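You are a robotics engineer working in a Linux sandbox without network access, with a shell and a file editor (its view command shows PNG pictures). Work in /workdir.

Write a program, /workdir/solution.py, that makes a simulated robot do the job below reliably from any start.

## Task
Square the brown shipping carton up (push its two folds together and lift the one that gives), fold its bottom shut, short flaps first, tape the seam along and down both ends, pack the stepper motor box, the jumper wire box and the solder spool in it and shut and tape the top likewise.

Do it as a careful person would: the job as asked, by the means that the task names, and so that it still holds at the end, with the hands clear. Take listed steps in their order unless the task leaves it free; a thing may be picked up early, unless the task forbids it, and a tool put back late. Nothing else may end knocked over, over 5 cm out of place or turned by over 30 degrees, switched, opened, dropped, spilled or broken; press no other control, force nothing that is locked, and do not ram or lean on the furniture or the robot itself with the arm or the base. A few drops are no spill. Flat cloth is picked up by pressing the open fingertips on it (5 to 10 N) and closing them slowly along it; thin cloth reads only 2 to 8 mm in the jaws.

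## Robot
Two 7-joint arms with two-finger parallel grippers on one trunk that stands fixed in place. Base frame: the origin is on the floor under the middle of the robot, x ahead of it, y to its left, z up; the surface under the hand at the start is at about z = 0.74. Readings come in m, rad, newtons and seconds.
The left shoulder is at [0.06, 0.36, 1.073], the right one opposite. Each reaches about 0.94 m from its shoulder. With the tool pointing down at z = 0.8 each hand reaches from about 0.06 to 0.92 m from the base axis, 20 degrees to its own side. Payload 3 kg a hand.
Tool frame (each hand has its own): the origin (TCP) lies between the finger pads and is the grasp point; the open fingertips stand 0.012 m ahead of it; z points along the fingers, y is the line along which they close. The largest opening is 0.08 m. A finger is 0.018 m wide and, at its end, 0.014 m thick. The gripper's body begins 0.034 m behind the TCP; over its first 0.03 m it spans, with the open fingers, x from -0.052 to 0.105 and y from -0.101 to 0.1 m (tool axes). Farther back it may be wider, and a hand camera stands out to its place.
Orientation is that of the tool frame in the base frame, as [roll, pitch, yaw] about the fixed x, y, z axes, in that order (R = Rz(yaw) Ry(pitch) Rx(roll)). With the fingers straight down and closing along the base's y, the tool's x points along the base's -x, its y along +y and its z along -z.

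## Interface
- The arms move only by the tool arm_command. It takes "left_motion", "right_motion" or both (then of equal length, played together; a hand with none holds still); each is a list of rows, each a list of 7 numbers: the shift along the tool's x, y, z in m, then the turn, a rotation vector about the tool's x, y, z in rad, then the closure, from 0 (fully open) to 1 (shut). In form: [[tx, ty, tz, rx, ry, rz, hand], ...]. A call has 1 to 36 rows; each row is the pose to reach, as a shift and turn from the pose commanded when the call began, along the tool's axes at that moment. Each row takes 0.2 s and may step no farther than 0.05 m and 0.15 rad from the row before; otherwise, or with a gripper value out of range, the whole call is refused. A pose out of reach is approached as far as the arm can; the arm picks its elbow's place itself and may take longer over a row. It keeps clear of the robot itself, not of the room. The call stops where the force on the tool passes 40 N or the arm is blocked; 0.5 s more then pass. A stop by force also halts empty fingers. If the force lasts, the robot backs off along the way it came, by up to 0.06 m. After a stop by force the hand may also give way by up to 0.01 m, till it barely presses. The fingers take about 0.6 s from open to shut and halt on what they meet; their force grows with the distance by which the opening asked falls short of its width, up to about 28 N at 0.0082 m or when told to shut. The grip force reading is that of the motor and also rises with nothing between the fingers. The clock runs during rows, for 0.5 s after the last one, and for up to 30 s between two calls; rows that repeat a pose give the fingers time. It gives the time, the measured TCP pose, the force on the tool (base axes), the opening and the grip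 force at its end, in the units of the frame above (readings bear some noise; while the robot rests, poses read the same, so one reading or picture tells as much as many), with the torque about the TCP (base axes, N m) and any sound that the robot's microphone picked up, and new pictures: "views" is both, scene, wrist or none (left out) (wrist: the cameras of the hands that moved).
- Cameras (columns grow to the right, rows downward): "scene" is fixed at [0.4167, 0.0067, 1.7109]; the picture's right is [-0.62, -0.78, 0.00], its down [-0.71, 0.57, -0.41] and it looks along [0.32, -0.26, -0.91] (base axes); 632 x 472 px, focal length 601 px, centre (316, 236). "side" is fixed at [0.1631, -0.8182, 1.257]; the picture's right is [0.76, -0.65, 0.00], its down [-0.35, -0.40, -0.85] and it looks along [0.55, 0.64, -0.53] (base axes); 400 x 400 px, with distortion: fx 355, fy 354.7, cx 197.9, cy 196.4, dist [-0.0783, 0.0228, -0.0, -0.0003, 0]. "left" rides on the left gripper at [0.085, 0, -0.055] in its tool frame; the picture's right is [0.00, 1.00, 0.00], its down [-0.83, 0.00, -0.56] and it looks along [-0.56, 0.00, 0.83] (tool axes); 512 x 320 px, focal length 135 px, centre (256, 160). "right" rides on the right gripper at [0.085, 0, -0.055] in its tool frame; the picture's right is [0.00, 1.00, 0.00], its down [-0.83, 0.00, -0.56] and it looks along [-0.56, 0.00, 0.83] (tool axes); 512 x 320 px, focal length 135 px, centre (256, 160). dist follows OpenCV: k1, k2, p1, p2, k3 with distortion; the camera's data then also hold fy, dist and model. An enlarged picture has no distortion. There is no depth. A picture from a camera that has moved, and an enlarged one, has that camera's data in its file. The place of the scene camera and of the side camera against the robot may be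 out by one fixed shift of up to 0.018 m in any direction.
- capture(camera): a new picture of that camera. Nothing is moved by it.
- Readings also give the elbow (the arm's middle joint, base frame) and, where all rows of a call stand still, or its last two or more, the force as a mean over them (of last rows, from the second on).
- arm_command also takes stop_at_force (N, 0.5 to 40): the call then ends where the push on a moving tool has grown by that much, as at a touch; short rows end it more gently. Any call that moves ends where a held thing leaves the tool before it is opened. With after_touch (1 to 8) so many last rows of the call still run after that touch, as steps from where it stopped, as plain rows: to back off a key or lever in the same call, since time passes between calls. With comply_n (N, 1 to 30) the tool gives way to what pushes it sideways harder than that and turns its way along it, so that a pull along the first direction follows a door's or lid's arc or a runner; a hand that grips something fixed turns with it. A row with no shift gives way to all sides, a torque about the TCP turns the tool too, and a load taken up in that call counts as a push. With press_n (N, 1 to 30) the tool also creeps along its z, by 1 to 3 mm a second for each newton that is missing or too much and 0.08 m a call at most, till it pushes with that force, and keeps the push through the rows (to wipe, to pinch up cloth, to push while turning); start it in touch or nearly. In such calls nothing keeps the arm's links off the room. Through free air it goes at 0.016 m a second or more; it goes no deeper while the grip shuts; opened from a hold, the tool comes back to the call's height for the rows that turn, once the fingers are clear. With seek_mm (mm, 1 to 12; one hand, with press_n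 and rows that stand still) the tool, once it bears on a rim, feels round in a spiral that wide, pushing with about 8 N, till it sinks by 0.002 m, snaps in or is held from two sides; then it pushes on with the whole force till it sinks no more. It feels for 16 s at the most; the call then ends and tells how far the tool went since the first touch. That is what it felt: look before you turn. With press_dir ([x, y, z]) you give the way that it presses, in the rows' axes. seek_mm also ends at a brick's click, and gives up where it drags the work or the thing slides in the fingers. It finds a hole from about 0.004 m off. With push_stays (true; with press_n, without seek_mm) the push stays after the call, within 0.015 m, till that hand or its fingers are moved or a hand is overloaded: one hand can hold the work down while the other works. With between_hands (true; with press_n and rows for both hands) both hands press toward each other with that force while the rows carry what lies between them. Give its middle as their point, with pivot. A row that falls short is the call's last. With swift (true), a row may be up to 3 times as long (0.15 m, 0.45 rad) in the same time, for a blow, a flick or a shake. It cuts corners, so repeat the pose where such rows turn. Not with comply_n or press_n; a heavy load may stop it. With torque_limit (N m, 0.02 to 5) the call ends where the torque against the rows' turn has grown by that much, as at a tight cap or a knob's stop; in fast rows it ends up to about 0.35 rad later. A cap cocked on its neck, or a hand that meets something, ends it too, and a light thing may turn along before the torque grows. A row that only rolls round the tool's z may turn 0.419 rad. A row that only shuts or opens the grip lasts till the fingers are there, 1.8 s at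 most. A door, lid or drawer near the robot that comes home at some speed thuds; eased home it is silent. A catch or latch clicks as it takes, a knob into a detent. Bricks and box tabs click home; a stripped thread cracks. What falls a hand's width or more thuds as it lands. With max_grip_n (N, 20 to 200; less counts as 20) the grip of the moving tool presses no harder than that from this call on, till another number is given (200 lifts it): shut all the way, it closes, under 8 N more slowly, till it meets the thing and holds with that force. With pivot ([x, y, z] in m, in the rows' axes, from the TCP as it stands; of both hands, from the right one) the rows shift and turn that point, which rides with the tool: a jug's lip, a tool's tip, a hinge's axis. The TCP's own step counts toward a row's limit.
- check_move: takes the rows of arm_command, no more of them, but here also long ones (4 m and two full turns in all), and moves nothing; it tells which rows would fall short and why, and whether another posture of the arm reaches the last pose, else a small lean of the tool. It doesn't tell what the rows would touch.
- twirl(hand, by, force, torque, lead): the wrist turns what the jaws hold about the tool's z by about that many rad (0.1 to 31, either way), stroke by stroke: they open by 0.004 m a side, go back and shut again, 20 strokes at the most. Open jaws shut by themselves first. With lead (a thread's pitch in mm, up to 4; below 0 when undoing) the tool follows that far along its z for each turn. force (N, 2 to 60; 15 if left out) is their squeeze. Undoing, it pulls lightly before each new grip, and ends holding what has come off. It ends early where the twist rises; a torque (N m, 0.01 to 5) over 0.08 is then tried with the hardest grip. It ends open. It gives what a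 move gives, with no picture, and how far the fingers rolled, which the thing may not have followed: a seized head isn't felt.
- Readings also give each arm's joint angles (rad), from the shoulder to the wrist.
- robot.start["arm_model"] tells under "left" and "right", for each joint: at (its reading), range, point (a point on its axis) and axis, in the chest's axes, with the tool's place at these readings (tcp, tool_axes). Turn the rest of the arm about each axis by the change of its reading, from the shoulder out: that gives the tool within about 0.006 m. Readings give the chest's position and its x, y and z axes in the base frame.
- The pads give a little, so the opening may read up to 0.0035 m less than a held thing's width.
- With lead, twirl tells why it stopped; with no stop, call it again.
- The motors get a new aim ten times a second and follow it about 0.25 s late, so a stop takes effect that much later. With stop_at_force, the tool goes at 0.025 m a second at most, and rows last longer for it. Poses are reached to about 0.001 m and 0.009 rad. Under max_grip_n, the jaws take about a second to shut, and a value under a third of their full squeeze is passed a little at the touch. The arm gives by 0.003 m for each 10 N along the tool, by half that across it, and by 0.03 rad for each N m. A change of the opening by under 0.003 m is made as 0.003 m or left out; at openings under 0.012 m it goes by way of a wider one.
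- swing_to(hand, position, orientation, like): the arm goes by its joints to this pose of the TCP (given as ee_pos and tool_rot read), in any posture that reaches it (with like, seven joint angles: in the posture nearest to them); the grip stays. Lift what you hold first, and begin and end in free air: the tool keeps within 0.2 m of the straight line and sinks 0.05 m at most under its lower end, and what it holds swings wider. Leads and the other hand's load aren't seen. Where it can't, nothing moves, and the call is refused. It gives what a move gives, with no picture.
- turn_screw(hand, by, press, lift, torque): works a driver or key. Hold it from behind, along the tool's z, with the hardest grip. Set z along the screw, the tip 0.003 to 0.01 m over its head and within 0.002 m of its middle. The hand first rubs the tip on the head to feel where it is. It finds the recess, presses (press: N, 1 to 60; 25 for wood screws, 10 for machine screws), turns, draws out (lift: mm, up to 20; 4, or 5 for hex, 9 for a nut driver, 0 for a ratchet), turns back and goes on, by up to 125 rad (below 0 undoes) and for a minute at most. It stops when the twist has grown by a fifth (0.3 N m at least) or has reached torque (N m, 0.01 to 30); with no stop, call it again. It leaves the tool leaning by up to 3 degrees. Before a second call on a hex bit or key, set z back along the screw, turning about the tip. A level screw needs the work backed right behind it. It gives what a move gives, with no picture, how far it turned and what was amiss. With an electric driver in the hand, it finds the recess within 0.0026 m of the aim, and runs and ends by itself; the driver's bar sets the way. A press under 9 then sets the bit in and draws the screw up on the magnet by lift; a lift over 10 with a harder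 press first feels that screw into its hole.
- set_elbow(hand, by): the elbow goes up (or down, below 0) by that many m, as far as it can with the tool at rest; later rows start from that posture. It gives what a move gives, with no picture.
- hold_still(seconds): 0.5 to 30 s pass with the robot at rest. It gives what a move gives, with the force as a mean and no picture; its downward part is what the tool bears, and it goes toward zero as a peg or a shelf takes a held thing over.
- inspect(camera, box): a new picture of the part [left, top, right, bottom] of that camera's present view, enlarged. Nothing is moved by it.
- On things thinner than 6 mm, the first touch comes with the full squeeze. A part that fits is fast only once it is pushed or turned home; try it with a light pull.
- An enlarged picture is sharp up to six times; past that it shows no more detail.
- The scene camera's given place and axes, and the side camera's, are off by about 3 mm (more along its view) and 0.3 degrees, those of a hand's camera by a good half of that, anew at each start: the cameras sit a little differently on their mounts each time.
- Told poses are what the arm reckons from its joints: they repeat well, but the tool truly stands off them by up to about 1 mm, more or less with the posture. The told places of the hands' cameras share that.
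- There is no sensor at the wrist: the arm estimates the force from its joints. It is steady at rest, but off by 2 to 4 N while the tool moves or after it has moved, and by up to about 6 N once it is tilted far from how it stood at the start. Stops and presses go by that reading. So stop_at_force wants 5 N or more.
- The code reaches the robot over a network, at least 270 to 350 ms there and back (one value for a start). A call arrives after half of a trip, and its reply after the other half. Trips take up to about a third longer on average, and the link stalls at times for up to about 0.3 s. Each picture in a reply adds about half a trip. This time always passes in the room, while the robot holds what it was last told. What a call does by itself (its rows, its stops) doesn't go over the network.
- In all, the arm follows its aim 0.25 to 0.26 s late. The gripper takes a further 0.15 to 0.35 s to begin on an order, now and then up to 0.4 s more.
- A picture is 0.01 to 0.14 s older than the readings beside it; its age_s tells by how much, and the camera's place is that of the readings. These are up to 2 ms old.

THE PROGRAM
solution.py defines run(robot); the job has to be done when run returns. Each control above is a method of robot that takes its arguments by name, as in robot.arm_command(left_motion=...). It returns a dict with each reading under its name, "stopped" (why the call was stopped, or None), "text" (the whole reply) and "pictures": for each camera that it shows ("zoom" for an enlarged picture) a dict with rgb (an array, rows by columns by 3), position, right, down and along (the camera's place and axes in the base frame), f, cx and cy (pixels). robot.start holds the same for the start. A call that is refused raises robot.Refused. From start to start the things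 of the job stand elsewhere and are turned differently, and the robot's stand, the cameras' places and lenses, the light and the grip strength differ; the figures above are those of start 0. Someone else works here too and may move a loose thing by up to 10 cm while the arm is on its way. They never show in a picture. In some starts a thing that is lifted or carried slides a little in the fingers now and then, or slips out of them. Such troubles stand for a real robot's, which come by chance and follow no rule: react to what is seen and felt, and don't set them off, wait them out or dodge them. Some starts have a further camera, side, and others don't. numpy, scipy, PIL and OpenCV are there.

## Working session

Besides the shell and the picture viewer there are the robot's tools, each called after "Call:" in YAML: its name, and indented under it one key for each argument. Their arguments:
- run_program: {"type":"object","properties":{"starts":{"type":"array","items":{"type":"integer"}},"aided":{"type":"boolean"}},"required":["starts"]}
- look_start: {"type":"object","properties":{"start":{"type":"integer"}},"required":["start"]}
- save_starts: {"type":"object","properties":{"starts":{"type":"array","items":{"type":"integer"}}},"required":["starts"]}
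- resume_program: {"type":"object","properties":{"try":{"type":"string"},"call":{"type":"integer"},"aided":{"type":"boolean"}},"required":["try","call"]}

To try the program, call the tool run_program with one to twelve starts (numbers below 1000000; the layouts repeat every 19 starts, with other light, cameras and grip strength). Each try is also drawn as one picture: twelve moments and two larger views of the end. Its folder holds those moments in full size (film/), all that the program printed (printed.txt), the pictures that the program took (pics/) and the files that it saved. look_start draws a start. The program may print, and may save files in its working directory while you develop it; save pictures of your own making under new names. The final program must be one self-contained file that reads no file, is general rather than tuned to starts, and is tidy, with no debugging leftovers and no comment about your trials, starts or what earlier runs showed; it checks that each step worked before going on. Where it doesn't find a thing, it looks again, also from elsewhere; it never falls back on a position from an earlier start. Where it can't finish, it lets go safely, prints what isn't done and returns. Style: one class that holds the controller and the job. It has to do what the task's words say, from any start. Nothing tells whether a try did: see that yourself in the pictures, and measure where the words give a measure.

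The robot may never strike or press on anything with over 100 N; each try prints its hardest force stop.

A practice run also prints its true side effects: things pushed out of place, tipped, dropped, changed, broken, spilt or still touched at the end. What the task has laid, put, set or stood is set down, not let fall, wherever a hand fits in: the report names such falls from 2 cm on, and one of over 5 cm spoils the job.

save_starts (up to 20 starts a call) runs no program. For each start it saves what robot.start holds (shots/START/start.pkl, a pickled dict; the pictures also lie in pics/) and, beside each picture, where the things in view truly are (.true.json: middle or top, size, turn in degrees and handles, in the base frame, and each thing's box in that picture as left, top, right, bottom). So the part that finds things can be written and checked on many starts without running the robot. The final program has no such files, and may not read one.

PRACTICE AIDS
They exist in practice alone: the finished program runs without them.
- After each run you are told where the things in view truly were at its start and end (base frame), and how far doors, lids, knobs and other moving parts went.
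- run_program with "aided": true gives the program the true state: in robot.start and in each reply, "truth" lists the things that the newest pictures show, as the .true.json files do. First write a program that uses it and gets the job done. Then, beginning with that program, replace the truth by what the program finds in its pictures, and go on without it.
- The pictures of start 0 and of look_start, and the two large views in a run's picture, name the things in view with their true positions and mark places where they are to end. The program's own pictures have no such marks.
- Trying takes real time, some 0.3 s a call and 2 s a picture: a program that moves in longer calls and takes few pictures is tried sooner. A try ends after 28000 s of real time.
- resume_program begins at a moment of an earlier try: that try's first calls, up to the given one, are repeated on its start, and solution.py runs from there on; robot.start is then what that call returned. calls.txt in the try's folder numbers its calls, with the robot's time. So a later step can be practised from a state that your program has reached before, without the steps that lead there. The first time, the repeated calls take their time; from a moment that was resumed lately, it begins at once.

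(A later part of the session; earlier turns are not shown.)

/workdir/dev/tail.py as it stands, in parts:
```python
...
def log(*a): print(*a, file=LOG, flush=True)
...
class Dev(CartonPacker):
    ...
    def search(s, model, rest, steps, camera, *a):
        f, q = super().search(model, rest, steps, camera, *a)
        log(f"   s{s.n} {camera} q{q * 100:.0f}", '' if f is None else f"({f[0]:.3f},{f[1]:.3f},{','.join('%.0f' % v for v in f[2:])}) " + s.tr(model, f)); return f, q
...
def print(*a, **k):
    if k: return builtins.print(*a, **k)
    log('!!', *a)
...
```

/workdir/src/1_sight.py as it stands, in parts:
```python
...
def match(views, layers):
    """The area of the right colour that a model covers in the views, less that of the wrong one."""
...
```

Call:
run_program:
  starts: [1,4,8,9,11,12,14,15]
  aided: true

```text
start 1: the program ran to its end; ended at 2014 s after 1122 calls; force stops 0; side effects: spares gun on the floor; picture: runs/118_start1/film.png
truly, at the start (base frame, m): stepper motor box middle [0.751, -0.094, 0.764], turned 139.0 degrees; brown shipping carton inside top [0.529, -0.103, 0.818], turned 160.0 degrees; jumper wire box middle [0.696, 0.024, 0.755], turned 73.0 degrees; solder spool middle [0.505, 0.133, 0.755], turned -120.0 degrees; brown shipping carton left top flap middle [0.518, -0.237, 0.748], turned to 0.0 degrees (shut 90.0, open 0.0); brown shipping carton front top flap middle [0.484, -0.229, 0.742], turned to 0.0 degrees (shut 90.0, open 0.0); brown shipping carton left wall middle [0.547, -0.157, 0.748], turned to 2.0 degrees (shut 90.0, open 0.0); brown shipping carton back top flap middle [0.343, -0.178, 0.751], turned to 0.0 degrees (shut 90.0, open 0.0); brown shipping carton back bottom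 flap middle [0.402, -0.011, 0.751], turned to 0.0 degrees (shut 90.0, open 0.0); brown shipping carton front bottom flap middle [0.543, -0.061, 0.742], turned to 0.0 degrees (shut 90.0, open 0.0); brown shipping carton right top flap middle [0.311, -0.163, 0.744], turned to -0.0 degrees (shut 90.0, open 0.0); brown shipping carton left bottom flap middle [0.575, -0.077, 0.748], turned to 0.0 degrees (shut 90.0, open 0.0); brown shipping carton back wall middle [0.372, -0.095, 0.751], turned to 178.0 degrees (shut 90.0, open 0.0); red tape gun middle [0.636, -0.584, 0.769], turned 12.0 degrees; purple resistor block middle [0.612, 0.468, 0.765], turned -90.0 degrees; brown shipping carton right bottom flap middle [0.368, -0.003, 0.744], turned to -0.0 degrees (shut 90.0, open 0.0)
truly, at the end (base frame, m): brown shipping carton middle [0.551, 0.031, 0.792], turned 21.0 degrees; stepper motor box middle [0.593, -0.066, 0.797], turned -159.0 degrees; brown shipping carton inside top [0.579, -0.041, 0.748], turned 21.0 degrees; jumper wire box middle [0.581, -0.035, 0.758], turned -159.0 degrees; solder spool middle [0.572, -0.01, 0.788], turned -113.0 degrees; brown shipping carton back top flap middle [0.599, -0.074, 0.843], turned to 90.3 degrees (shut 90.0, open 0.0); brown shipping carton right top flap middle [0.651, -0.014, 0.835], turned to 95.8 degrees (shut 90.0, open 0.0); brown shipping carton front top flap middle [0.565, -0.005, 0.843], turned to 90.4 degrees (shut 90.0, open 0.0); brown shipping carton back wall middle [0.612, -0.11, 0.792], turned to 92.6 degrees (shut 90.0, open 0.0); brown shipping carton right wall middle [0.686, 0.001, 0.792], turned to 87.4 degrees (shut 90.0, open 0.0); brown shipping carton left top flap middle [0.512, -0.064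, 0.836], turned to 94.3 degrees (shut 90.0, open 0.0); leaflet middle [0.924, -0.207, 0.873], turned -92.0 degrees; brown shipping carton right bottom flap middle [0.651, -0.014, 0.747], turned to 92.4 degrees (shut 90.0, open 0.0); brown shipping carton back bottom flap middle [0.599, -0.074, 0.742], turned to 90.0 degrees (shut 90.0, open 0.0); brown shipping carton left wall middle [0.478, -0.08, 0.792], turned to 87.4 degrees (shut 90.0, open 0.0); brown shipping carton front bottom flap middle [0.565, -0.005, 0.742], turned to 90.0 degrees (shut 90.0, open 0.0)
truly, parts that move: brown shipping carton left top flap turns from 90 (shut) to 0 (open) degrees: 0 at the start, 0 to 157.8 on the way, 94.3 at the end; brown shipping carton front top flap turns from 90 (shut) to 0 (open) degrees: 0 at the start, -110.2 to 90.4 on the way, 90.4 at the end; brown shipping carton left wall turns from 90 (shut) to 0 (open) degrees: 2 at the start, 2 to 131.7 on the way, 87.4 at the end; brown shipping carton back top flap turns from 90 (shut) to 0 (open) degrees: 0 at the start, -109.5 to 90.5 on the way, 90.3 at the end; brown shipping carton back bottom flap turns from 90 (shut) to 0 (open) degrees: 0 at the start, 0 to 90.4 on the way, 90 at the end; brown shipping carton front bottom flap turns from 90 (shut) to 0 (open) degrees: 0 at the start, 0 to 90.4 on the way, 90 at the end; brown shipping carton right top flap turns from 90 (shut) to 0 (open) degrees: -0 at the start, -0.1 to 160.8 on the way, 95.8 at the end; brown shipping carton left bottom flap turns from 90 (shut) to 0 (open) degrees: 0 at the start, 0 to 154.8 on the way, 89.7 at the end

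start 4: the program ran to its end; ended at 1151 s after 700 calls; force stops 0; side effects: spares gun is still touched; picture: runs/118_start4/film.png
truly, at the start (base frame, m): stepper motor box middle [0.614, -0.011, 0.764], turned 23.0 degrees; brown shipping carton inside top [0.509, -0.232, 0.818], turned -142.0 degrees; jumper wire box middle [0.736, -0.026, 0.755], turned 52.0 degrees; solder spool middle [0.616, 0.077, 0.755], turned -127.0 degrees; brown shipping carton front top flap middle [0.592, -0.337, 0.742], turned to 0.0 degrees (shut 90.0, open 0.0); brown shipping carton left top flap middle [0.617, -0.312, 0.748], turned to 0.0 degrees (shut 90.0, open 0.0); brown shipping carton back top flap middle [0.474, -0.43, 0.751], turned to 0.0 degrees (shut 90.0, open 0.0); brown shipping carton left wall middle [0.564, -0.245, 0.748], turned to 2.0 degrees (shut 90.0, open 0.0); brown shipping carton back wall middle [0.419, -0.36, 0.751], turned to 178.0 degrees (shut 90.0, open 0.0); brown shipping carton left bottom flap middle [0.512, -0.179, 0.748], turned to 0.0 degrees (shut 90.0, open 0.0); brown shipping carton front bottom flap middle [0.482, -0.197, 0.742], turned to 0.0 degrees (shut 90.0, open 0.0); brown shipping carton back bottom flap middle [0.364, -0.29, 0.751], turned to 0.0 degrees (shut 90.0, open 0.0); brown shipping carton right bottom flap middle [0.339, -0.315, 0.744], turned to -0.0 degrees (shut 90.0, open 0.0); red tape gun middle [0.663, -0.665, 0.769], turned 20.0 degrees; purple resistor block middle [0.612, 0.418, 0.765], turned -90.0 degrees; leaflet middle [0.936, -0.28, 0.873], turned -90.0 degrees
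truly, at the end (base frame, m): brown shipping carton middle [0.571, 0.036, 0.866], turned -155.0 degrees; stepper motor box middle [0.739, 0.069, 0.764], turned -45.0 degrees; brown shipping carton inside top [0.603, -0.034, 0.911], turned -155.0 degrees; jumper wire box middle [0.781, 0.2, 0.755], turned 90.0 degrees; solder spool middle [0.682, 0.209, 0.755], turned 174.0 degrees; brown shipping carton back bottom flap middle [0.616, -0.07, 0.917], turned to 90.7 degrees (shut 90.0, open 0.0); brown shipping carton left bottom flap middle [0.668, -0.003, 0.91], turned to 95.0 degrees (shut 90.0, open 0.0); brown shipping carton back wall middle [0.632, -0.105, 0.866], turned to 91.3 degrees (shut 90.0, open 0.0); brown shipping carton front bottom flap middle [0.587, 0.001, 0.917], turned to 90.4 degrees (shut 90.0, open 0.0); brown shipping carton right bottom flap middle [0.534, -0.066, 0.907], turned to 99.6 degrees (shut 90.0, open 0.0); brown shipping carton left wall middle [0.703, 0.012, 0.866], turned to 88.7 degrees (shut 90.0, open 0.0); brown shipping carton right wall middle [0.5, -0.081, 0.866], turned to 88.7 degrees (shut 90.0, open 0.0); brown shipping carton back top flap middle [0.632, -0.104, 0.778], turned to 1.1 degrees (shut 90.0, open 0.0); brown shipping carton left top flap middle [0.703, 0.012, 0.782], turned to 0.0 degrees (shut 90.0, open 0.0); brown shipping carton right top flap middle [0.5, -0.081, 0.782], turned to -0.1 degrees (shut 90.0, open 0.0); brown shipping carton front top flap middle [0.571, 0.036, 0.778], turned to 0.6 degrees (shut 90.0, open 0.0)
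truly, parts that move: brown shipping carton front top flap turns from 90 (shut) to 0 (open) degrees: 0 at the start, -0.1 to 2.7 on the way, 0.6 at the end; brown shipping carton left top flap turns from 90 (shut) to 0 (open) degrees: 0 at the start, 0 to 0 on the way, 0 at the end; brown shipping carton back top flap turns from 90 (shut) to 0 (open) degrees: 0 at the start, 0 to 2.4 on the way, 1.1 at the end; brown shipping carton left wall turns from 90 (shut) to 0 (open) degrees: 2 at the start, 2 to 131.4 on the way, 88.7 at the end; brown shipping carton back wall turns from 90 (shut) to 0 (open) degrees: 178 at the start, 48.6 to 178 on the way, 91.3 at the end; brown shipping carton left bottom flap turns from 90 (shut) to 0 (open) degrees: 0 at the start, 0 to 157.2 on the way, 95 at the end; brown shipping carton front bottom flap turns from 90 (shut) to 0 (open) degrees: 0 at the start, -1.2 to 90.4 on the way, 90.4 at the end; brown shipping carton back bottom flap turns from 90 (shut) to 0 (open) degrees: 0 at the start, -1.2 to 90.8 on the way, 90.7 at the end

start 8: the program ran to its end; ended at 2429 s after 1348 calls; force stops 0; side effects: spares gun on the floor; picture: runs/118_start8/film.png
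truly, at the start (base frame, m): stepper motor box middle [0.733, 0.19, 0.764], turned -74.0 degrees; brown shipping carton inside top [0.601, -0.167, 0.818], turned -118.0 degrees; jumper wire box middle [0.817, 0.081, 0.755], turned 177.0 degrees; solder spool middle [0.699, -0.011, 0.755], turned -34.0 degrees; brown shipping carton back bottom flap middle [0.491, -0.278, 0.751], turned to 0.0 degrees (shut 90.0, open 0.0); brown shipping carton right bottom flap middle [0.478, -0.311, 0.744], turned to -0.0 degrees (shut 90.0, open 0.0); brown shipping carton back wall middle [0.569, -0.32, 0.751], turned to 178.0 degrees (shut 90.0, open 0.0); purple resistor block middle [0.662, 0.418, 0.765], turned -90.0 degrees; brown shipping carton right wall middle [0.552, -0.352, 0.744], turned to 2.0 degrees (shut 90.0, open 0.0); brown shipping carton front bottom flap middle [0.562, -0.146, 0.742], turned to 0.0 degrees (shut 90.0, open 0.0); brown shipping carton left bottom flap middle [0.582, -0.117, 0.748], turned to 0.0 degrees (shut 90.0, open 0.0); transistor block middle [0.662, 0.47, 0.766], turned -90.0 degrees; blue resistor block middle [0.732, 0.418, 0.765], turned -90.0 degrees; brown shipping carton back top flap middle [0.647, -0.362, 0.751], turned to 0.0 degrees (shut 90.0, open 0.0); brown shipping carton left wall middle [0.657, -0.157, 0.748], turned to 2.0 degrees (shut 90.0, open 0.0); brown shipping carton right top flap middle [0.627, -0.392, 0.744], turned to -0.0 degrees (shut 90.0, open 0.0)
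truly, at the end (base frame, m): brown shipping carton middle [0.547, 0.022, 0.792], turned 24.0 degrees; stepper motor box middle [0.594, -0.076, 0.797], turned -156.0 degrees; brown shipping carton inside top [0.579, -0.048, 0.748], turned 24.0 degrees; jumper wire box middle [0.579, -0.043, 0.759], turned -156.0 degrees; solder spool middle [0.568, -0.021, 0.789], turned -5.0 degrees; brown shipping carton back top flap middle [0.6, -0.081, 0.843], turned to 90.4 degrees (shut 90.0, open 0.0); brown shipping carton right top flap middle [0.649, -0.018, 0.836], turned to 95.3 degrees (shut 90.0, open 0.0); brown shipping carton front top flap middle [0.563, -0.013, 0.843], turned to 90.4 degrees (shut 90.0, open 0.0); brown shipping carton back wall middle [0.616, -0.116, 0.792], turned to 92.4 degrees (shut 90.0, open 0.0); brown shipping carton left top flap middle [0.513, -0.076, 0.836], turned to 94.4 degrees (shut 90.0, open 0.0); brown shipping carton right wall middle [0.684, -0.001, 0.792], turned to 87.6 degrees (shut 90.0, open 0.0); brown shipping carton right bottom flap middle [0.649, -0.018, 0.748], turned to 94.0 degrees (shut 90.0, open 0.0); brown shipping carton back bottom flap middle [0.6, -0.081, 0.742], turned to 90.0 degrees (shut 90.0, open 0.0); brown shipping carton left wall middle [0.479, -0.093, 0.792], turned to 87.6 degrees (shut 90.0, open 0.0); brown shipping carton front bottom flap middle [0.563, -0.013, 0.742], turned to 90.0 degrees (shut 90.0, open 0.0); brown shipping carton left bottom flap middle [0.514, -0.075, 0.745], turned to 89.7 degrees (shut 90.0, open 0.0)
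truly, parts that move: brown shipping carton back bottom flap turns from 90 (shut) to 0 (open) degrees: 0 at the start, 0 to 90.6 on the way, 90 at the end; brown shipping carton right bottom flap turns from 90 (shut) to 0 (open) degrees: -0 at the start, -0.1 to 163.1 on the way, 94 at the end; brown shipping carton back wall turns from 90 (shut) to 0 (open) degrees: 178 at the start, 47.8 to 178 on the way, 92.4 at the end; brown shipping carton right wall turns from 90 (shut) to 0 (open) degrees: 2 at the start, 2 to 132.2 on the way, 87.6 at the end; brown shipping carton front bottom flap turns from 90 (shut) to 0 (open) degrees: 0 at the start, 0 to 90.4 on the way, 90 at the end; brown shipping carton left bottom flap turns from 90 (shut) to 0 (open) degrees: 0 at the start, 0 to 153.6 on the way, 89.7 at the end; brown shipping carton back top flap turns from 90 (shut) to 0 (open) degrees: 0 at the start, -109.6 to 90.5 on the way, 90.4 at the end; brown shipping carton left wall turns from 90 (shut) to 0 (open) degrees: 2 at the start, 2 to 132.2 on the way, 87.6 at the end

start 9: the program ran to its end; ended at 1118 s after 646 calls; force stops 0; side effects: spares gun on the floor; picture: runs/118_start9/film.png
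truly, at the start (base frame, m): brown shipping carton middle [0.544, -0.069, 0.742], turned -89.0 degrees; stepper motor box middle [0.504, 0.195, 0.764], turned 74.0 degrees; brown shipping carton inside top [0.499, -0.07, 0.818], turned -89.0 degrees; jumper wire box middle [0.735, 0.135, 0.755], turned -169.0 degrees; solder spool middle [0.588, 0.158, 0.755], turned 106.0 degrees; brown shipping carton back wall middle [0.547, -0.219, 0.751], turned to 178.0 degrees (shut 90.0, open 0.0); brown shipping carton back top flap middle [0.635, -0.218, 0.751], turned to 0.0 degrees (shut 90.0, open 0.0); brown shipping carton back bottom flap middle [0.458, -0.221, 0.751], turned to 0.0 degrees (shut 90.0, open 0.0); brown shipping carton front top flap middle [0.633, -0.068, 0.742], turned to 0.0 degrees (shut 90.0, open 0.0); brown shipping carton left wall middle [0.543, -0.034, 0.748], turned to 2.0 degrees (shut 90.0, open 0.0); brown shipping carton left top flap middle [0.628, -0.033, 0.748], turned to 0.0 degrees (shut 90.0, open 0.0); brown shipping carton front bottom flap middle [0.455, -0.071, 0.742], turned to 0.0 degrees (shut 90.0, open 0.0); brown shipping carton left bottom flap middle [0.458, -0.036, 0.748], turned to 0.0 degrees (shut 90.0, open 0.0); red tape gun middle [0.589, -0.45, 0.769], turned 11.0 degrees; leaflet middle [0.902, -0.071, 0.873], turned -86.0 degrees
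truly, at the end (base frame, m): brown shipping carton middle [0.571, 0.039, 0.866], turned -153.0 degrees; stepper motor box middle [0.74, 0.071, 0.764], turned 45.0 degrees; brown shipping carton inside top [0.606, -0.03, 0.911], turned -153.0 degrees; jumper wire box middle [0.78, 0.2, 0.755], turned 90.0 degrees; solder spool middle [0.679, 0.21, 0.755], turned 160.0 degrees; brown shipping carton back bottom flap middle [0.619, -0.066, 0.917], turned to 90.6 degrees (shut 90.0, open 0.0); brown shipping carton left bottom flap middle [0.669, 0.003, 0.911], turned to 93.5 degrees (shut 90.0, open 0.0); brown shipping carton back wall middle [0.636, -0.101, 0.866], turned to 91.9 degrees (shut 90.0, open 0.0); brown shipping carton front bottom flap middle [0.589, 0.005, 0.917], turned to 90.4 degrees (shut 90.0, open 0.0); brown shipping carton right bottom flap middle [0.538, -0.065, 0.907], turned to 99.2 degrees (shut 90.0, open 0.0); brown shipping carton left wall middle [0.704, 0.019, 0.866], turned to 88.1 degrees (shut 90.0, open 0.0); brown shipping carton right wall middle [0.504, -0.081, 0.866], turned to 88.1 degrees (shut 90.0, open 0.0); brown shipping carton back top flap middle [0.636, -0.1, 0.778], turned to 1.2 degrees (shut 90.0, open 0.0); brown shipping carton left top flap middle [0.704, 0.019, 0.782], turned to 0.2 degrees (shut 90.0, open 0.0); brown shipping carton right top flap middle [0.504, -0.081, 0.782], turned to 0.5 degrees (shut 90.0, open 0.0); leaflet middle [0.954, -0.057, 0.873], turned -90.0 degrees
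truly, parts that move: brown shipping carton back wall turns from 90 (shut) to 0 (open) degrees: 178 at the start, 49.2 to 178 on the way, 91.9 at the end; brown shipping carton back top flap turns from 90 (shut) to 0 (open) degrees: 0 at the start, 0 to 3.6 on the way, 1.2 at the end; brown shipping carton back bottom flap turns from 90 (shut) to 0 (open) degrees: 0 at the start, 0 to 90.7 on the way, 90.6 at the end; brown shipping carton front top flap turns from 90 (shut) to 0 (open) degrees: 0 at the start, 0 to 2.1 on the way, 0.4 at the end; brown shipping carton left wall turns from 90 (shut) to 0 (open) degrees: 2 at the start, 2 to 130.8 on the way, 88.1 at the end; brown shipping carton left top flap turns from 90 (shut) to 0 (open) degrees: 0 at the start, 0 to 0.2 on the way, 0.2 at the end; brown shipping carton front bottom flap turns from 90 (shut) to 0 (open) degrees: 0 at the start, 0 to 90.4 on the way, 90.4 at the end; brown shipping carton left bottom flap turns from 90 (shut) to 0 (open) degrees: 0 at the start, -0.1 to 155.2 on the way, 93.5 at the end

start 11: the program ran to its end; ended at 1155 s after 644 calls; force stops 0; side effects: spares gun on the floor; picture: runs/118_start11/film.png
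truly, at the start (base frame, m): stepper motor box middle [0.608, 0.18, 0.764], turned -20.0 degrees; brown shipping carton inside top [0.755, -0.093, 0.818], turned -169.0 degrees; jumper wire box middle [0.584, 0.08, 0.755], turned -69.0 degrees; solder spool middle [0.774, 0.15, 0.755], turned -118.0 degrees; brown shipping carton back wall middle [0.616, -0.164, 0.751], turned to 178.0 degrees (shut 90.0, open 0.0); brown shipping carton back top flap middle [0.632, -0.252, 0.751], turned to 0.0 degrees (shut 90.0, open 0.0); brown shipping carton back bottom flap middle [0.6, -0.077, 0.751], turned to 0.0 degrees (shut 90.0, open 0.0); brown shipping carton right bottom flap middle [0.566, -0.087, 0.744], turned to -0.0 degrees (shut 90.0, open 0.0); brown shipping carton front top flap middle [0.78, -0.224, 0.742], turned to 0.0 degrees (shut 90.0, open 0.0); brown shipping carton left wall middle [0.798, -0.13, 0.748], turned to 2.0 degrees (shut 90.0, open 0.0); brown shipping carton front bottom flap middle [0.747, -0.049, 0.742], turned to 0.0 degrees (shut 90.0, open 0.0); brown shipping carton left top flap middle [0.814, -0.214, 0.748], turned to 0.0 degrees (shut 90.0, open 0.0); brown shipping carton left bottom flap middle [0.783, -0.047, 0.748], turned to 0.0 degrees (shut 90.0, open 0.0); red tape gun middle [0.706, -0.508, 0.769], turned 8.0 degrees; purple resistor block middle [0.712, 0.518, 0.765], turned -90.0 degrees
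truly, at the end (base frame, m): brown shipping carton middle [0.569, 0.037, 0.866], turned -153.0 degrees; stepper motor box middle [0.761, 0.08, 0.764], turned -30.0 degrees; brown shipping carton inside top [0.604, -0.031, 0.911], turned -153.0 degrees; jumper wire box middle [0.71, 0.21, 0.755], turned 105.0 degrees; solder spool middle [0.81, 0.21, 0.755], turned -102.0 degrees; brown shipping carton back bottom flap middle [0.617, -0.068, 0.917], turned to 90.2 degrees (shut 90.0, open 0.0); brown shipping carton left bottom flap middle [0.667, 0.002, 0.913], turned to 90.5 degrees (shut 90.0, open 0.0); brown shipping carton back wall middle [0.634, -0.102, 0.866], turned to 92.0 degrees (shut 90.0, open 0.0); brown shipping carton front bottom flap middle [0.586, 0.003, 0.917], turned to 90.3 degrees (shut 90.0, open 0.0); brown shipping carton right bottom flap middle [0.536, -0.067, 0.907], turned to 99.4 degrees (shut 90.0, open 0.0); brown shipping carton left wall middle [0.701, 0.018, 0.866], turned to 88.0 degrees (shut 90.0, open 0.0); brown shipping carton right wall middle [0.502, -0.084, 0.866], turned to 88.0 degrees (shut 90.0, open 0.0); brown shipping carton back top flap middle [0.634, -0.101, 0.778], turned to 1.2 degrees (shut 90.0, open 0.0); brown shipping carton left top flap middle [0.701, 0.018, 0.782], turned to 0.0 degrees (shut 90.0, open 0.0); brown shipping carton right top flap middle [0.502, -0.083, 0.782], turned to -0.1 degrees (shut 90.0, open 0.0); brown shipping carton front top flap middle [0.569, 0.037, 0.778], turned to 0.2 degrees (shut 90.0, open 0.0)
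truly, parts that move: brown shipping carton back wall turns from 90 (shut) to 0 (open) degrees: 178 at the start, 49.1 to 178 on the way, 92 at the end; brown shipping carton back top flap turns from 90 (shut) to 0 (open) degrees: 0 at the start, 0 to 2.2 on the way, 1.2 at the end; brown shipping carton back bottom flap turns from 90 (shut) to 0 (open) degrees: 0 at the start, 0 to 90.6 on the way, 90.2 at the end; brown shipping carton right bottom flap turns from 90 (shut) to 0 (open) degrees: -0 at the start, -0.2 to 166.8 on the way, 99.4 at the end; brown shipping carton front top flap turns from 90 (shut) to 0 (open) degrees: 0 at the start, 0 to 2.1 on the way, 0.2 at the end; brown shipping carton left wall turns from 90 (shut) to 0 (open) degrees: 2 at the start, 2 to 130.9 on the way, 88 at the end; brown shipping carton front bottom flap turns from 90 (shut) to 0 (open) degrees: 0 at the start, 0 to 90.5 on the way, 90.3 at the end; brown shipping carton left top flap turns from 90 (shut) to 0 (open) degrees: 0 at the start, 0 to 0 on the way, 0 at the end

start 12: the program ran to its end; ended at 2813 s after 1448 calls; force stops 2, the hardest at 40 N; side effects: none; picture: runs/118_start12/film.png
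truly, at the start (base frame, m): stepper motor box middle [0.558, -0.126, 0.764], turned -50.0 degrees; brown shipping carton inside top [0.625, -0.247, 0.818], turned -155.0 degrees; jumper wire box middle [0.604, 0.088, 0.755], turned -10.0 degrees; solder spool middle [0.702, -0.045, 0.755], turned 175.0 degrees; brown shipping carton back top flap middle [0.544, -0.431, 0.751], turned to 0.0 degrees (shut 90.0, open 0.0); brown shipping carton back wall middle [0.507, -0.35, 0.751], turned to 178.0 degrees (shut 90.0, open 0.0); brown shipping carton front top flap middle [0.681, -0.368, 0.742], turned to 0.0 degrees (shut 90.0, open 0.0); brown shipping carton left top flap middle [0.711, -0.35, 0.748], turned to 0.0 degrees (shut 90.0, open 0.0); brown shipping carton left wall middle [0.676, -0.273, 0.748], turned to 2.0 degrees (shut 90.0, open 0.0); brown shipping carton back bottom flap middle [0.47, -0.27, 0.751], turned to 0.0 degrees (shut 90.0, open 0.0); brown shipping carton right bottom flap middle [0.44, -0.288, 0.744], turned to -0.0 degrees (shut 90.0, open 0.0); brown shipping carton front bottom flap middle [0.607, -0.207, 0.742], turned to 0.0 degrees (shut 90.0, open 0.0); brown shipping carton left bottom flap middle [0.64, -0.196, 0.748], turned to 0.0 degrees (shut 90.0, open 0.0); red tape gun middle [0.611, -0.648, 0.769], turned -11.0 degrees; leaflet middle [0.926, -0.257, 0.873], turned -93.0 degrees; purple resistor block middle [0.662, 0.368, 0.765], turned -90.0 degrees
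truly, at the end (base frame, m): brown shipping carton middle [0.58, 0.023, 0.866], turned -155.0 degrees; stepper motor box middle [0.739, 0.068, 0.764], turned -45.0 degrees; brown shipping carton inside top [0.612, -0.047, 0.911], turned -155.0 degrees; jumper wire box middle [0.778, 0.2, 0.755], turned -90.0 degrees; solder spool middle [0.682, 0.209, 0.755], turned -69.0 degrees; red tape gun middle [0.499, -0.486, 0.769], turned -171.0 degrees; brown shipping carton back wall middle [0.64, -0.119, 0.866], turned to 92.1 degrees (shut 90.0, open 0.0); brown shipping carton back bottom flap middle [0.624, -0.084, 0.917], turned to 90.3 degrees (shut 90.0, open 0.0); brown shipping carton right bottom flap middle [0.543, -0.08, 0.909], turned to 96.0 degrees (shut 90.0, open 0.0); brown shipping carton right wall middle [0.508, -0.095, 0.866], turned to 87.9 degrees (shut 90.0, open 0.0); brown shipping carton back top flap middle [0.639, -0.118, 0.778], turned to 1.3 degrees (shut 90.0, open 0.0); brown shipping carton front bottom flap middle [0.596, -0.012, 0.917], turned to 90.3 degrees (shut 90.0, open 0.0); brown shipping carton right top flap middle [0.508, -0.095, 0.782], turned to -0.1 degrees (shut 90.0, open 0.0); brown shipping carton left bottom flap middle [0.676, -0.016, 0.913], turned to 91.1 degrees (shut 90.0, open 0.0); purple resistor block middle [0.662, 0.368, 0.765], turned -90.0 degrees; brown shipping carton front top flap middle [0.58, 0.022, 0.778], turned to 0.6 degrees (shut 90.0, open 0.0)
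truly, parts that move: brown shipping carton back top flap turns from 90 (shut) to 0 (open) degrees: 0 at the start, 0 to 2.7 on the way, 1.3 at the end; brown shipping carton back wall turns from 90 (shut) to 0 (open) degrees: 178 at the start, 49.5 to 178 on the way, 92.1 at the end; brown shipping carton front top flap turns from 90 (shut) to 0 (open) degrees: 0 at the start, 0 to 1.7 on the way, 0.6 at the end; brown shipping carton left top flap turns from 90 (shut) to 0 (open) degrees: 0 at the start, 0 to 0 on the way, 0 at the end; brown shipping carton left wall turns from 90 (shut) to 0 (open) degrees: 2 at the start, 2 to 130.5 on the way, 87.9 at the end; brown shipping carton back bottom flap turns from 90 (shut) to 0 (open) degrees: 0 at the start, -0.6 to 90.5 on the way, 90.3 at the end; brown shipping carton right bottom flap turns from 90 (shut) to 0 (open) degrees: -0 at the start, -0 to 161.5 on the way, 96 at the end; brown shipping carton front bottom flap turns from 90 (shut) to 0 (open) degrees: 0 at the start, -0.9 to 90.4 on the way, 90.3 at the end

start 14: the program ran to its end; ended at 1794 s after 994 calls; force stops 2, the hardest at 40 N; side effects: spares carton back top is still touched; spares carton front top is still touched; spares gun is still touched; picture: runs/118_start14/film.png
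truly, at the start (base frame, m): brown shipping carton middle [0.579, -0.296, 0.742], turned -138.0 degrees; stepper motor box middle [0.578, -0.057, 0.764], turned 132.0 degrees; brown shipping carton inside top [0.549, -0.263, 0.818], turned -138.0 degrees; jumper wire box middle [0.704, 0.034, 0.755], turned -46.0 degrees; solder spool middle [0.488, -0.085, 0.755], turned -142.0 degrees; brown shipping carton back wall middle [0.467, -0.396, 0.751], turned to 178.0 degrees (shut 90.0, open 0.0); brown shipping carton back top flap middle [0.526, -0.462, 0.751], turned to 0.0 degrees (shut 90.0, open 0.0); brown shipping carton front top flap middle [0.638, -0.363, 0.742], turned to 0.0 degrees (shut 90.0, open 0.0); brown shipping carton left wall middle [0.605, -0.273, 0.748], turned to 2.0 degrees (shut 90.0, open 0.0); brown shipping carton back bottom flap middle [0.408, -0.329, 0.751], turned to 0.0 degrees (shut 90.0, open 0.0); brown shipping carton left top flap middle [0.662, -0.336, 0.748], turned to 0.0 degrees (shut 90.0, open 0.0); brown shipping carton right bottom flap middle [0.384, -0.355, 0.744], turned to -0.0 degrees (shut 90.0, open 0.0); brown shipping carton front bottom flap middle [0.52, -0.23, 0.742], turned to 0.0 degrees (shut 90.0, open 0.0); brown shipping carton left bottom flap middle [0.549, -0.209, 0.748], turned to 0.0 degrees (shut 90.0, open 0.0); red tape gun middle [0.64, -0.638, 0.769], turned 27.0 degrees
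truly, at the end (base frame, m): brown shipping carton middle [0.548, 0.036, 0.792], turned 21.0 degrees; stepper motor box middle [0.591, -0.054, 0.797], turned 111.0 degrees; brown shipping carton inside top [0.576, -0.036, 0.748], turned 21.0 degrees; jumper wire box middle [0.577, -0.021, 0.758], turned 21.0 degrees; solder spool middle [0.569, 0.001, 0.788], turned -113.0 degrees; brown shipping carton left top flap middle [0.51, -0.06, 0.837], turned to 93.2 degrees (shut 90.0, open 0.0); brown shipping carton left wall middle [0.475, -0.075, 0.792], turned to 87.5 degrees (shut 90.0, open 0.0); red tape gun middle [0.581, -0.484, 0.839], turned 5.0 degrees; brown shipping carton front top flap middle [0.562, 0.0, 0.843], turned to 90.4 degrees (shut 90.0, open 0.0); brown shipping carton back top flap middle [0.596, -0.069, 0.843], turned to 90.4 degrees (shut 90.0, open 0.0); brown shipping carton left bottom flap middle [0.51, -0.06, 0.745], turned to 89.7 degrees (shut 90.0, open 0.0); brown shipping carton back wall middle [0.61, -0.105, 0.792], turned to 92.5 degrees (shut 90.0, open 0.0); brown shipping carton front bottom flap middle [0.562, 0.0, 0.742], turned to 90.0 degrees (shut 90.0, open 0.0); brown shipping carton back bottom flap middle [0.596, -0.069, 0.742], turned to 90.0 degrees (shut 90.0, open 0.0); brown shipping carton right top flap middle [0.649, -0.009, 0.834], turned to 97.7 degrees (shut 90.0, open 0.0); brown shipping carton right bottom flap middle [0.648, -0.009, 0.748], turned to 93.2 degrees (shut 90.0, open 0.0)
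truly, parts that move: brown shipping carton back wall turns from 90 (shut) to 0 (open) degrees: 178 at the start, 47.7 to 178 on the way, 92.5 at the end; brown shipping carton back top flap turns from 90 (shut) to 0 (open) degrees: 0 at the start, -110.8 to 90.5 on the way, 90.4 at the end; brown shipping carton front top flap turns from 90 (shut) to 0 (open) degrees: 0 at the start, -110.1 to 90.4 on the way, 90.4 at the end; brown shipping carton left wall turns from 90 (shut) to 0 (open) degrees: 2 at the start, 2 to 132.3 on the way, 87.5 at the end; brown shipping carton back bottom flap turns from 90 (shut) to 0 (open) degrees: 0 at the start, 0 to 90.5 on the way, 90 at the end; brown shipping carton left top flap turns from 90 (shut) to 0 (open) degrees: 0 at the start, 0 to 156.7 on the way, 93.2 at the end; brown shipping carton right bottom flap turns from 90 (shut) to 0 (open) degrees: -0 at the start, -0.3 to 161.8 on the way, 93.2 at the end; brown shipping carton front bottom flap turns from 90 (shut) to 0 (open) degrees: 0 at the start, 0 to 90.4 on the way, 90 at the end

start 15: the program ran to its end; ended at 1251 s after 715 calls; force stops 0; side effects: spares gun on the floor; picture: runs/118_start15/film.png
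truly, at the start (base frame, m): brown shipping carton middle [0.542, -0.204, 0.742], turned -74.0 degrees; stepper motor box middle [0.635, 0.158, 0.764], turned -79.0 degrees; brown shipping carton inside top [0.499, -0.216, 0.818], turned -74.0 degrees; jumper wire box middle [0.645, 0.017, 0.755], turned -30.0 degrees; solder spool middle [0.536, 0.077, 0.755], turned 81.0 degrees; brown shipping carton back bottom flap middle [0.497, -0.372, 0.751], turned to 0.0 degrees (shut 90.0, open 0.0); brown shipping carton back wall middle [0.583, -0.348, 0.751], turned to 178.0 degrees (shut 90.0, open 0.0); brown shipping carton back top flap middle [0.668, -0.324, 0.751], turned to 0.0 degrees (shut 90.0, open 0.0); brown shipping carton front bottom flap middle [0.457, -0.227, 0.742], turned to 0.0 degrees (shut 90.0, open 0.0); brown shipping carton left bottom flap middle [0.451, -0.193, 0.748], turned to 0.0 degrees (shut 90.0, open 0.0); brown shipping carton left wall middle [0.533, -0.17, 0.748], turned to 2.0 degrees (shut 90.0, open 0.0); brown shipping carton front top flap middle [0.628, -0.18, 0.742], turned to 0.0 degrees (shut 90.0, open 0.0); brown shipping carton left top flap middle [0.614, -0.147, 0.748], turned to 0.0 degrees (shut 90.0, open 0.0); red tape gun middle [0.66, -0.563, 0.769], turned -13.0 degrees; purple resistor block middle [0.612, 0.468, 0.765], turned -90.0 degrees; blue resistor block middle [0.682, 0.468, 0.765], turned -90.0 degrees
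truly, at the end (base frame, m): brown shipping carton middle [0.571, 0.042, 0.866], turned -156.0 degrees; stepper motor box middle [0.75, 0.04, 0.764], turned -135.0 degrees; brown shipping carton inside top [0.603, -0.028, 0.911], turned -156.0 degrees; jumper wire box middle [0.78, 0.2, 0.755], turned -90.0 degrees; solder spool middle [0.731, 0.131, 0.755], turned -179.0 degrees; brown shipping carton back bottom flap middle [0.614, -0.065, 0.917], turned to 90.2 degrees (shut 90.0, open 0.0); brown shipping carton left bottom flap middle [0.667, 0.002, 0.913], turned to 90.0 degrees (shut 90.0, open 0.0); brown shipping carton back wall middle [0.63, -0.1, 0.866], turned to 92.0 degrees (shut 90.0, open 0.0); brown shipping carton front bottom flap middle [0.587, 0.007, 0.917], turned to 90.3 degrees (shut 90.0, open 0.0); brown shipping carton right bottom flap middle [0.533, -0.06, 0.907], turned to 99.6 degrees (shut 90.0, open 0.0); brown shipping carton left wall middle [0.702, 0.017, 0.866], turned to 88.0 degrees (shut 90.0, open 0.0); brown shipping carton right wall middle [0.498, -0.075, 0.866], turned to 88.0 degrees (shut 90.0, open 0.0); brown shipping carton back top flap middle [0.629, -0.099, 0.778], turned to 1.2 degrees (shut 90.0, open 0.0); brown shipping carton left top flap middle [0.702, 0.017, 0.782], turned to 0.0 degrees (shut 90.0, open 0.0); leaflet middle [0.914, -0.121, 0.873], turned -85.0 degrees; brown shipping carton right top flap middle [0.498, -0.075, 0.782], turned to 0.3 degrees (shut 90.0, open 0.0)
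truly, parts that move: brown shipping carton back bottom flap turns from 90 (shut) to 0 (open) degrees: 0 at the start, 0 to 90.4 on the way, 90.2 at the end; brown shipping carton back wall turns from 90 (shut) to 0 (open) degrees: 178 at the start, 48.7 to 178 on the way, 92 at the end; brown shipping carton back top flap turns from 90 (shut) to 0 (open) degrees: 0 at the start, -0.2 to 2.3 on the way, 1.2 at the end; brown shipping carton front bottom flap turns from 90 (shut) to 0 (open) degrees: 0 at the start, 0 to 90.4 on the way, 90.3 at the end; brown shipping carton left bottom flap turns from 90 (shut) to 0 (open) degrees: 0 at the start, -0.2 to 149.4 on the way, 90 at the end; brown shipping carton left wall turns from 90 (shut) to 0 (open) degrees: 2 at the start, 2 to 131.3 on the way, 88 at the end; brown shipping carton front top flap turns from 90 (shut) to 0 (open) degrees: 0 at the start, -0.2 to 1.9 on the way, 0.5 at the end; brown shipping carton left top flap turns from 90 (shut) to 0 (open) degrees: 0 at the start, 0 to 0 on the way, 0 at the end
```

```bash
cd /workdir; cat > dev/gs.sh <<'E'
#!/bin/bash
cd /workdir; python3 - $1 <<'P'
import glob,re,sys
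for d in sorted(glob.glob(f'runs/{sys.argv[1]}_start*/log.txt')):
    L=open(d,errors='ignore').read().split('\n'); out=[]; n=0
    for l in L:
        if m:=re.match(r'#(\d+) t\d+ (\w+)',l):
            k={'topple_gun':'T','slide_gun':'S','steer_gun':'R','flip_gun':'F','roll_over':'C'}.get(m[2]); last=m[1]
            if k and n and (not out or out[-1]!=k): out.append(k)
        elif 'INJECTED' in l: n+=1; out.append('|'+re.search(r'INJECTED (\w+ \d+)',l)[1].replace(' ','')+'@'+last)
        elif l.startswith('!!'):
            t=re.sub(r'Starting over, since |a move was cut short \((stopped in )?|the force on the tool passed its limit at |\(the readings.*|; the commanded.*|the held thing ','',l[3:])[:60]; out.append(f'[{t}@{last}]') if not(out and out[-1].startswith('['+t)) else out.append('[' + t + ']') if 0 else out.__setitem__(-1,out[-1]+'+')
        elif 'Error' in l: out.append('FAIL:'+l[:60])
        elif l.startswith('== 13'): out.append('==top')
    print(d[5:-8],n,' '.join(out))
P
E
dev/gs.sh 118
```

```text
118_start1 10 |car11@257 T |car14@307 S F R |car14@386 S |put15@489 T R |put8@559 T R |put17@629 [the thing has been moved.@646] T R C |car11@851 S R |car20@912 S F |car22@976 T R ==top |put4@1092 FAIL:    raise LookupError(f'the {what} is not to be seen') FAIL:LookupError: the tape gun is not to be seen
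118_start11 5 |car26@259 S F |car25@324 S R |car11@397 S F R |put7@543 T R |put5@614 FAIL:    raise LookupError(f'the {what} is not to be seen') FAIL:LookupError: the tape gun is not to be seen
118_start12 6 [row 5 (right hand): left the tool@238] |car19@263 T R |car11@328 S [row 13 (right hand): 40 N @356] S F R |car24@430 [a pose is out of reach).@442] S R [row 12 (right hand): left the tool@538] S F [row 26 (right hand): left the tool@620] T S F |put5@714 S [row 13 (right hand): 40 N @753] S F |put13@817 T [the thing has been moved.@829] S R |put7@889 T FAIL:    raise RuntimeError('it failed again and again') FAIL:RuntimeError: it failed again and again T
118_start14 8 |car11@240 |car15@276 S F |car10@340 S [row 17 (right hand): 40 N @368] S [row 16 (right hand): 40 N @380] S F R |put13@504 T R |put15@574 T R |put10@644 S R C |car18@862 T R |car23@927 T R FAIL:IndexError: list index out of range
118_start15 6 [the jumper wire box has been moved.@29] |car19@255 T R |car13@320 S F R |car13@399 S F R |put10@545 T R |put16@615 T R |put5@685 FAIL:    raise LookupError(f'the {what} is not to be seen') FAIL:LookupError: the tape gun is not to be seen
118_start4 6 |car22@285 T R |car8@350 |car22@381 S R |put10@510 S R |put9@588 T S R |put3@670 FAIL:    raise LookupError(f'the {what} is not to be seen') FAIL:LookupError: the tape gun is not to be seen
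118_start8 12 |car21@285 |car18@316 T R |car18@383 T R |put1@504 T S R [row 4 (right hand): left the tool@615] |put10@645 T R [row 5 (right hand): left the tool@711] |put13@741 T [the thing has been moved.@753] S R C |car23@953 T R |car7@1018 |car13@1049 F R ==top |put20@1168 T R |put13@1240 S R |put7@1318 FAIL:    raise LookupError(f'the {what} is not to be seen') FAIL:LookupError: the tape gun is not to be seen
118_start9 5 [the solder spool has been moved.@65] |car18@253 T R |car24@318 S R |car11@390 S F R |put8@536 S F |put3@616 FAIL:    raise LookupError(f'the {what} is not to be seen') FAIL:LookupError: the tape gun is not to be seen
```

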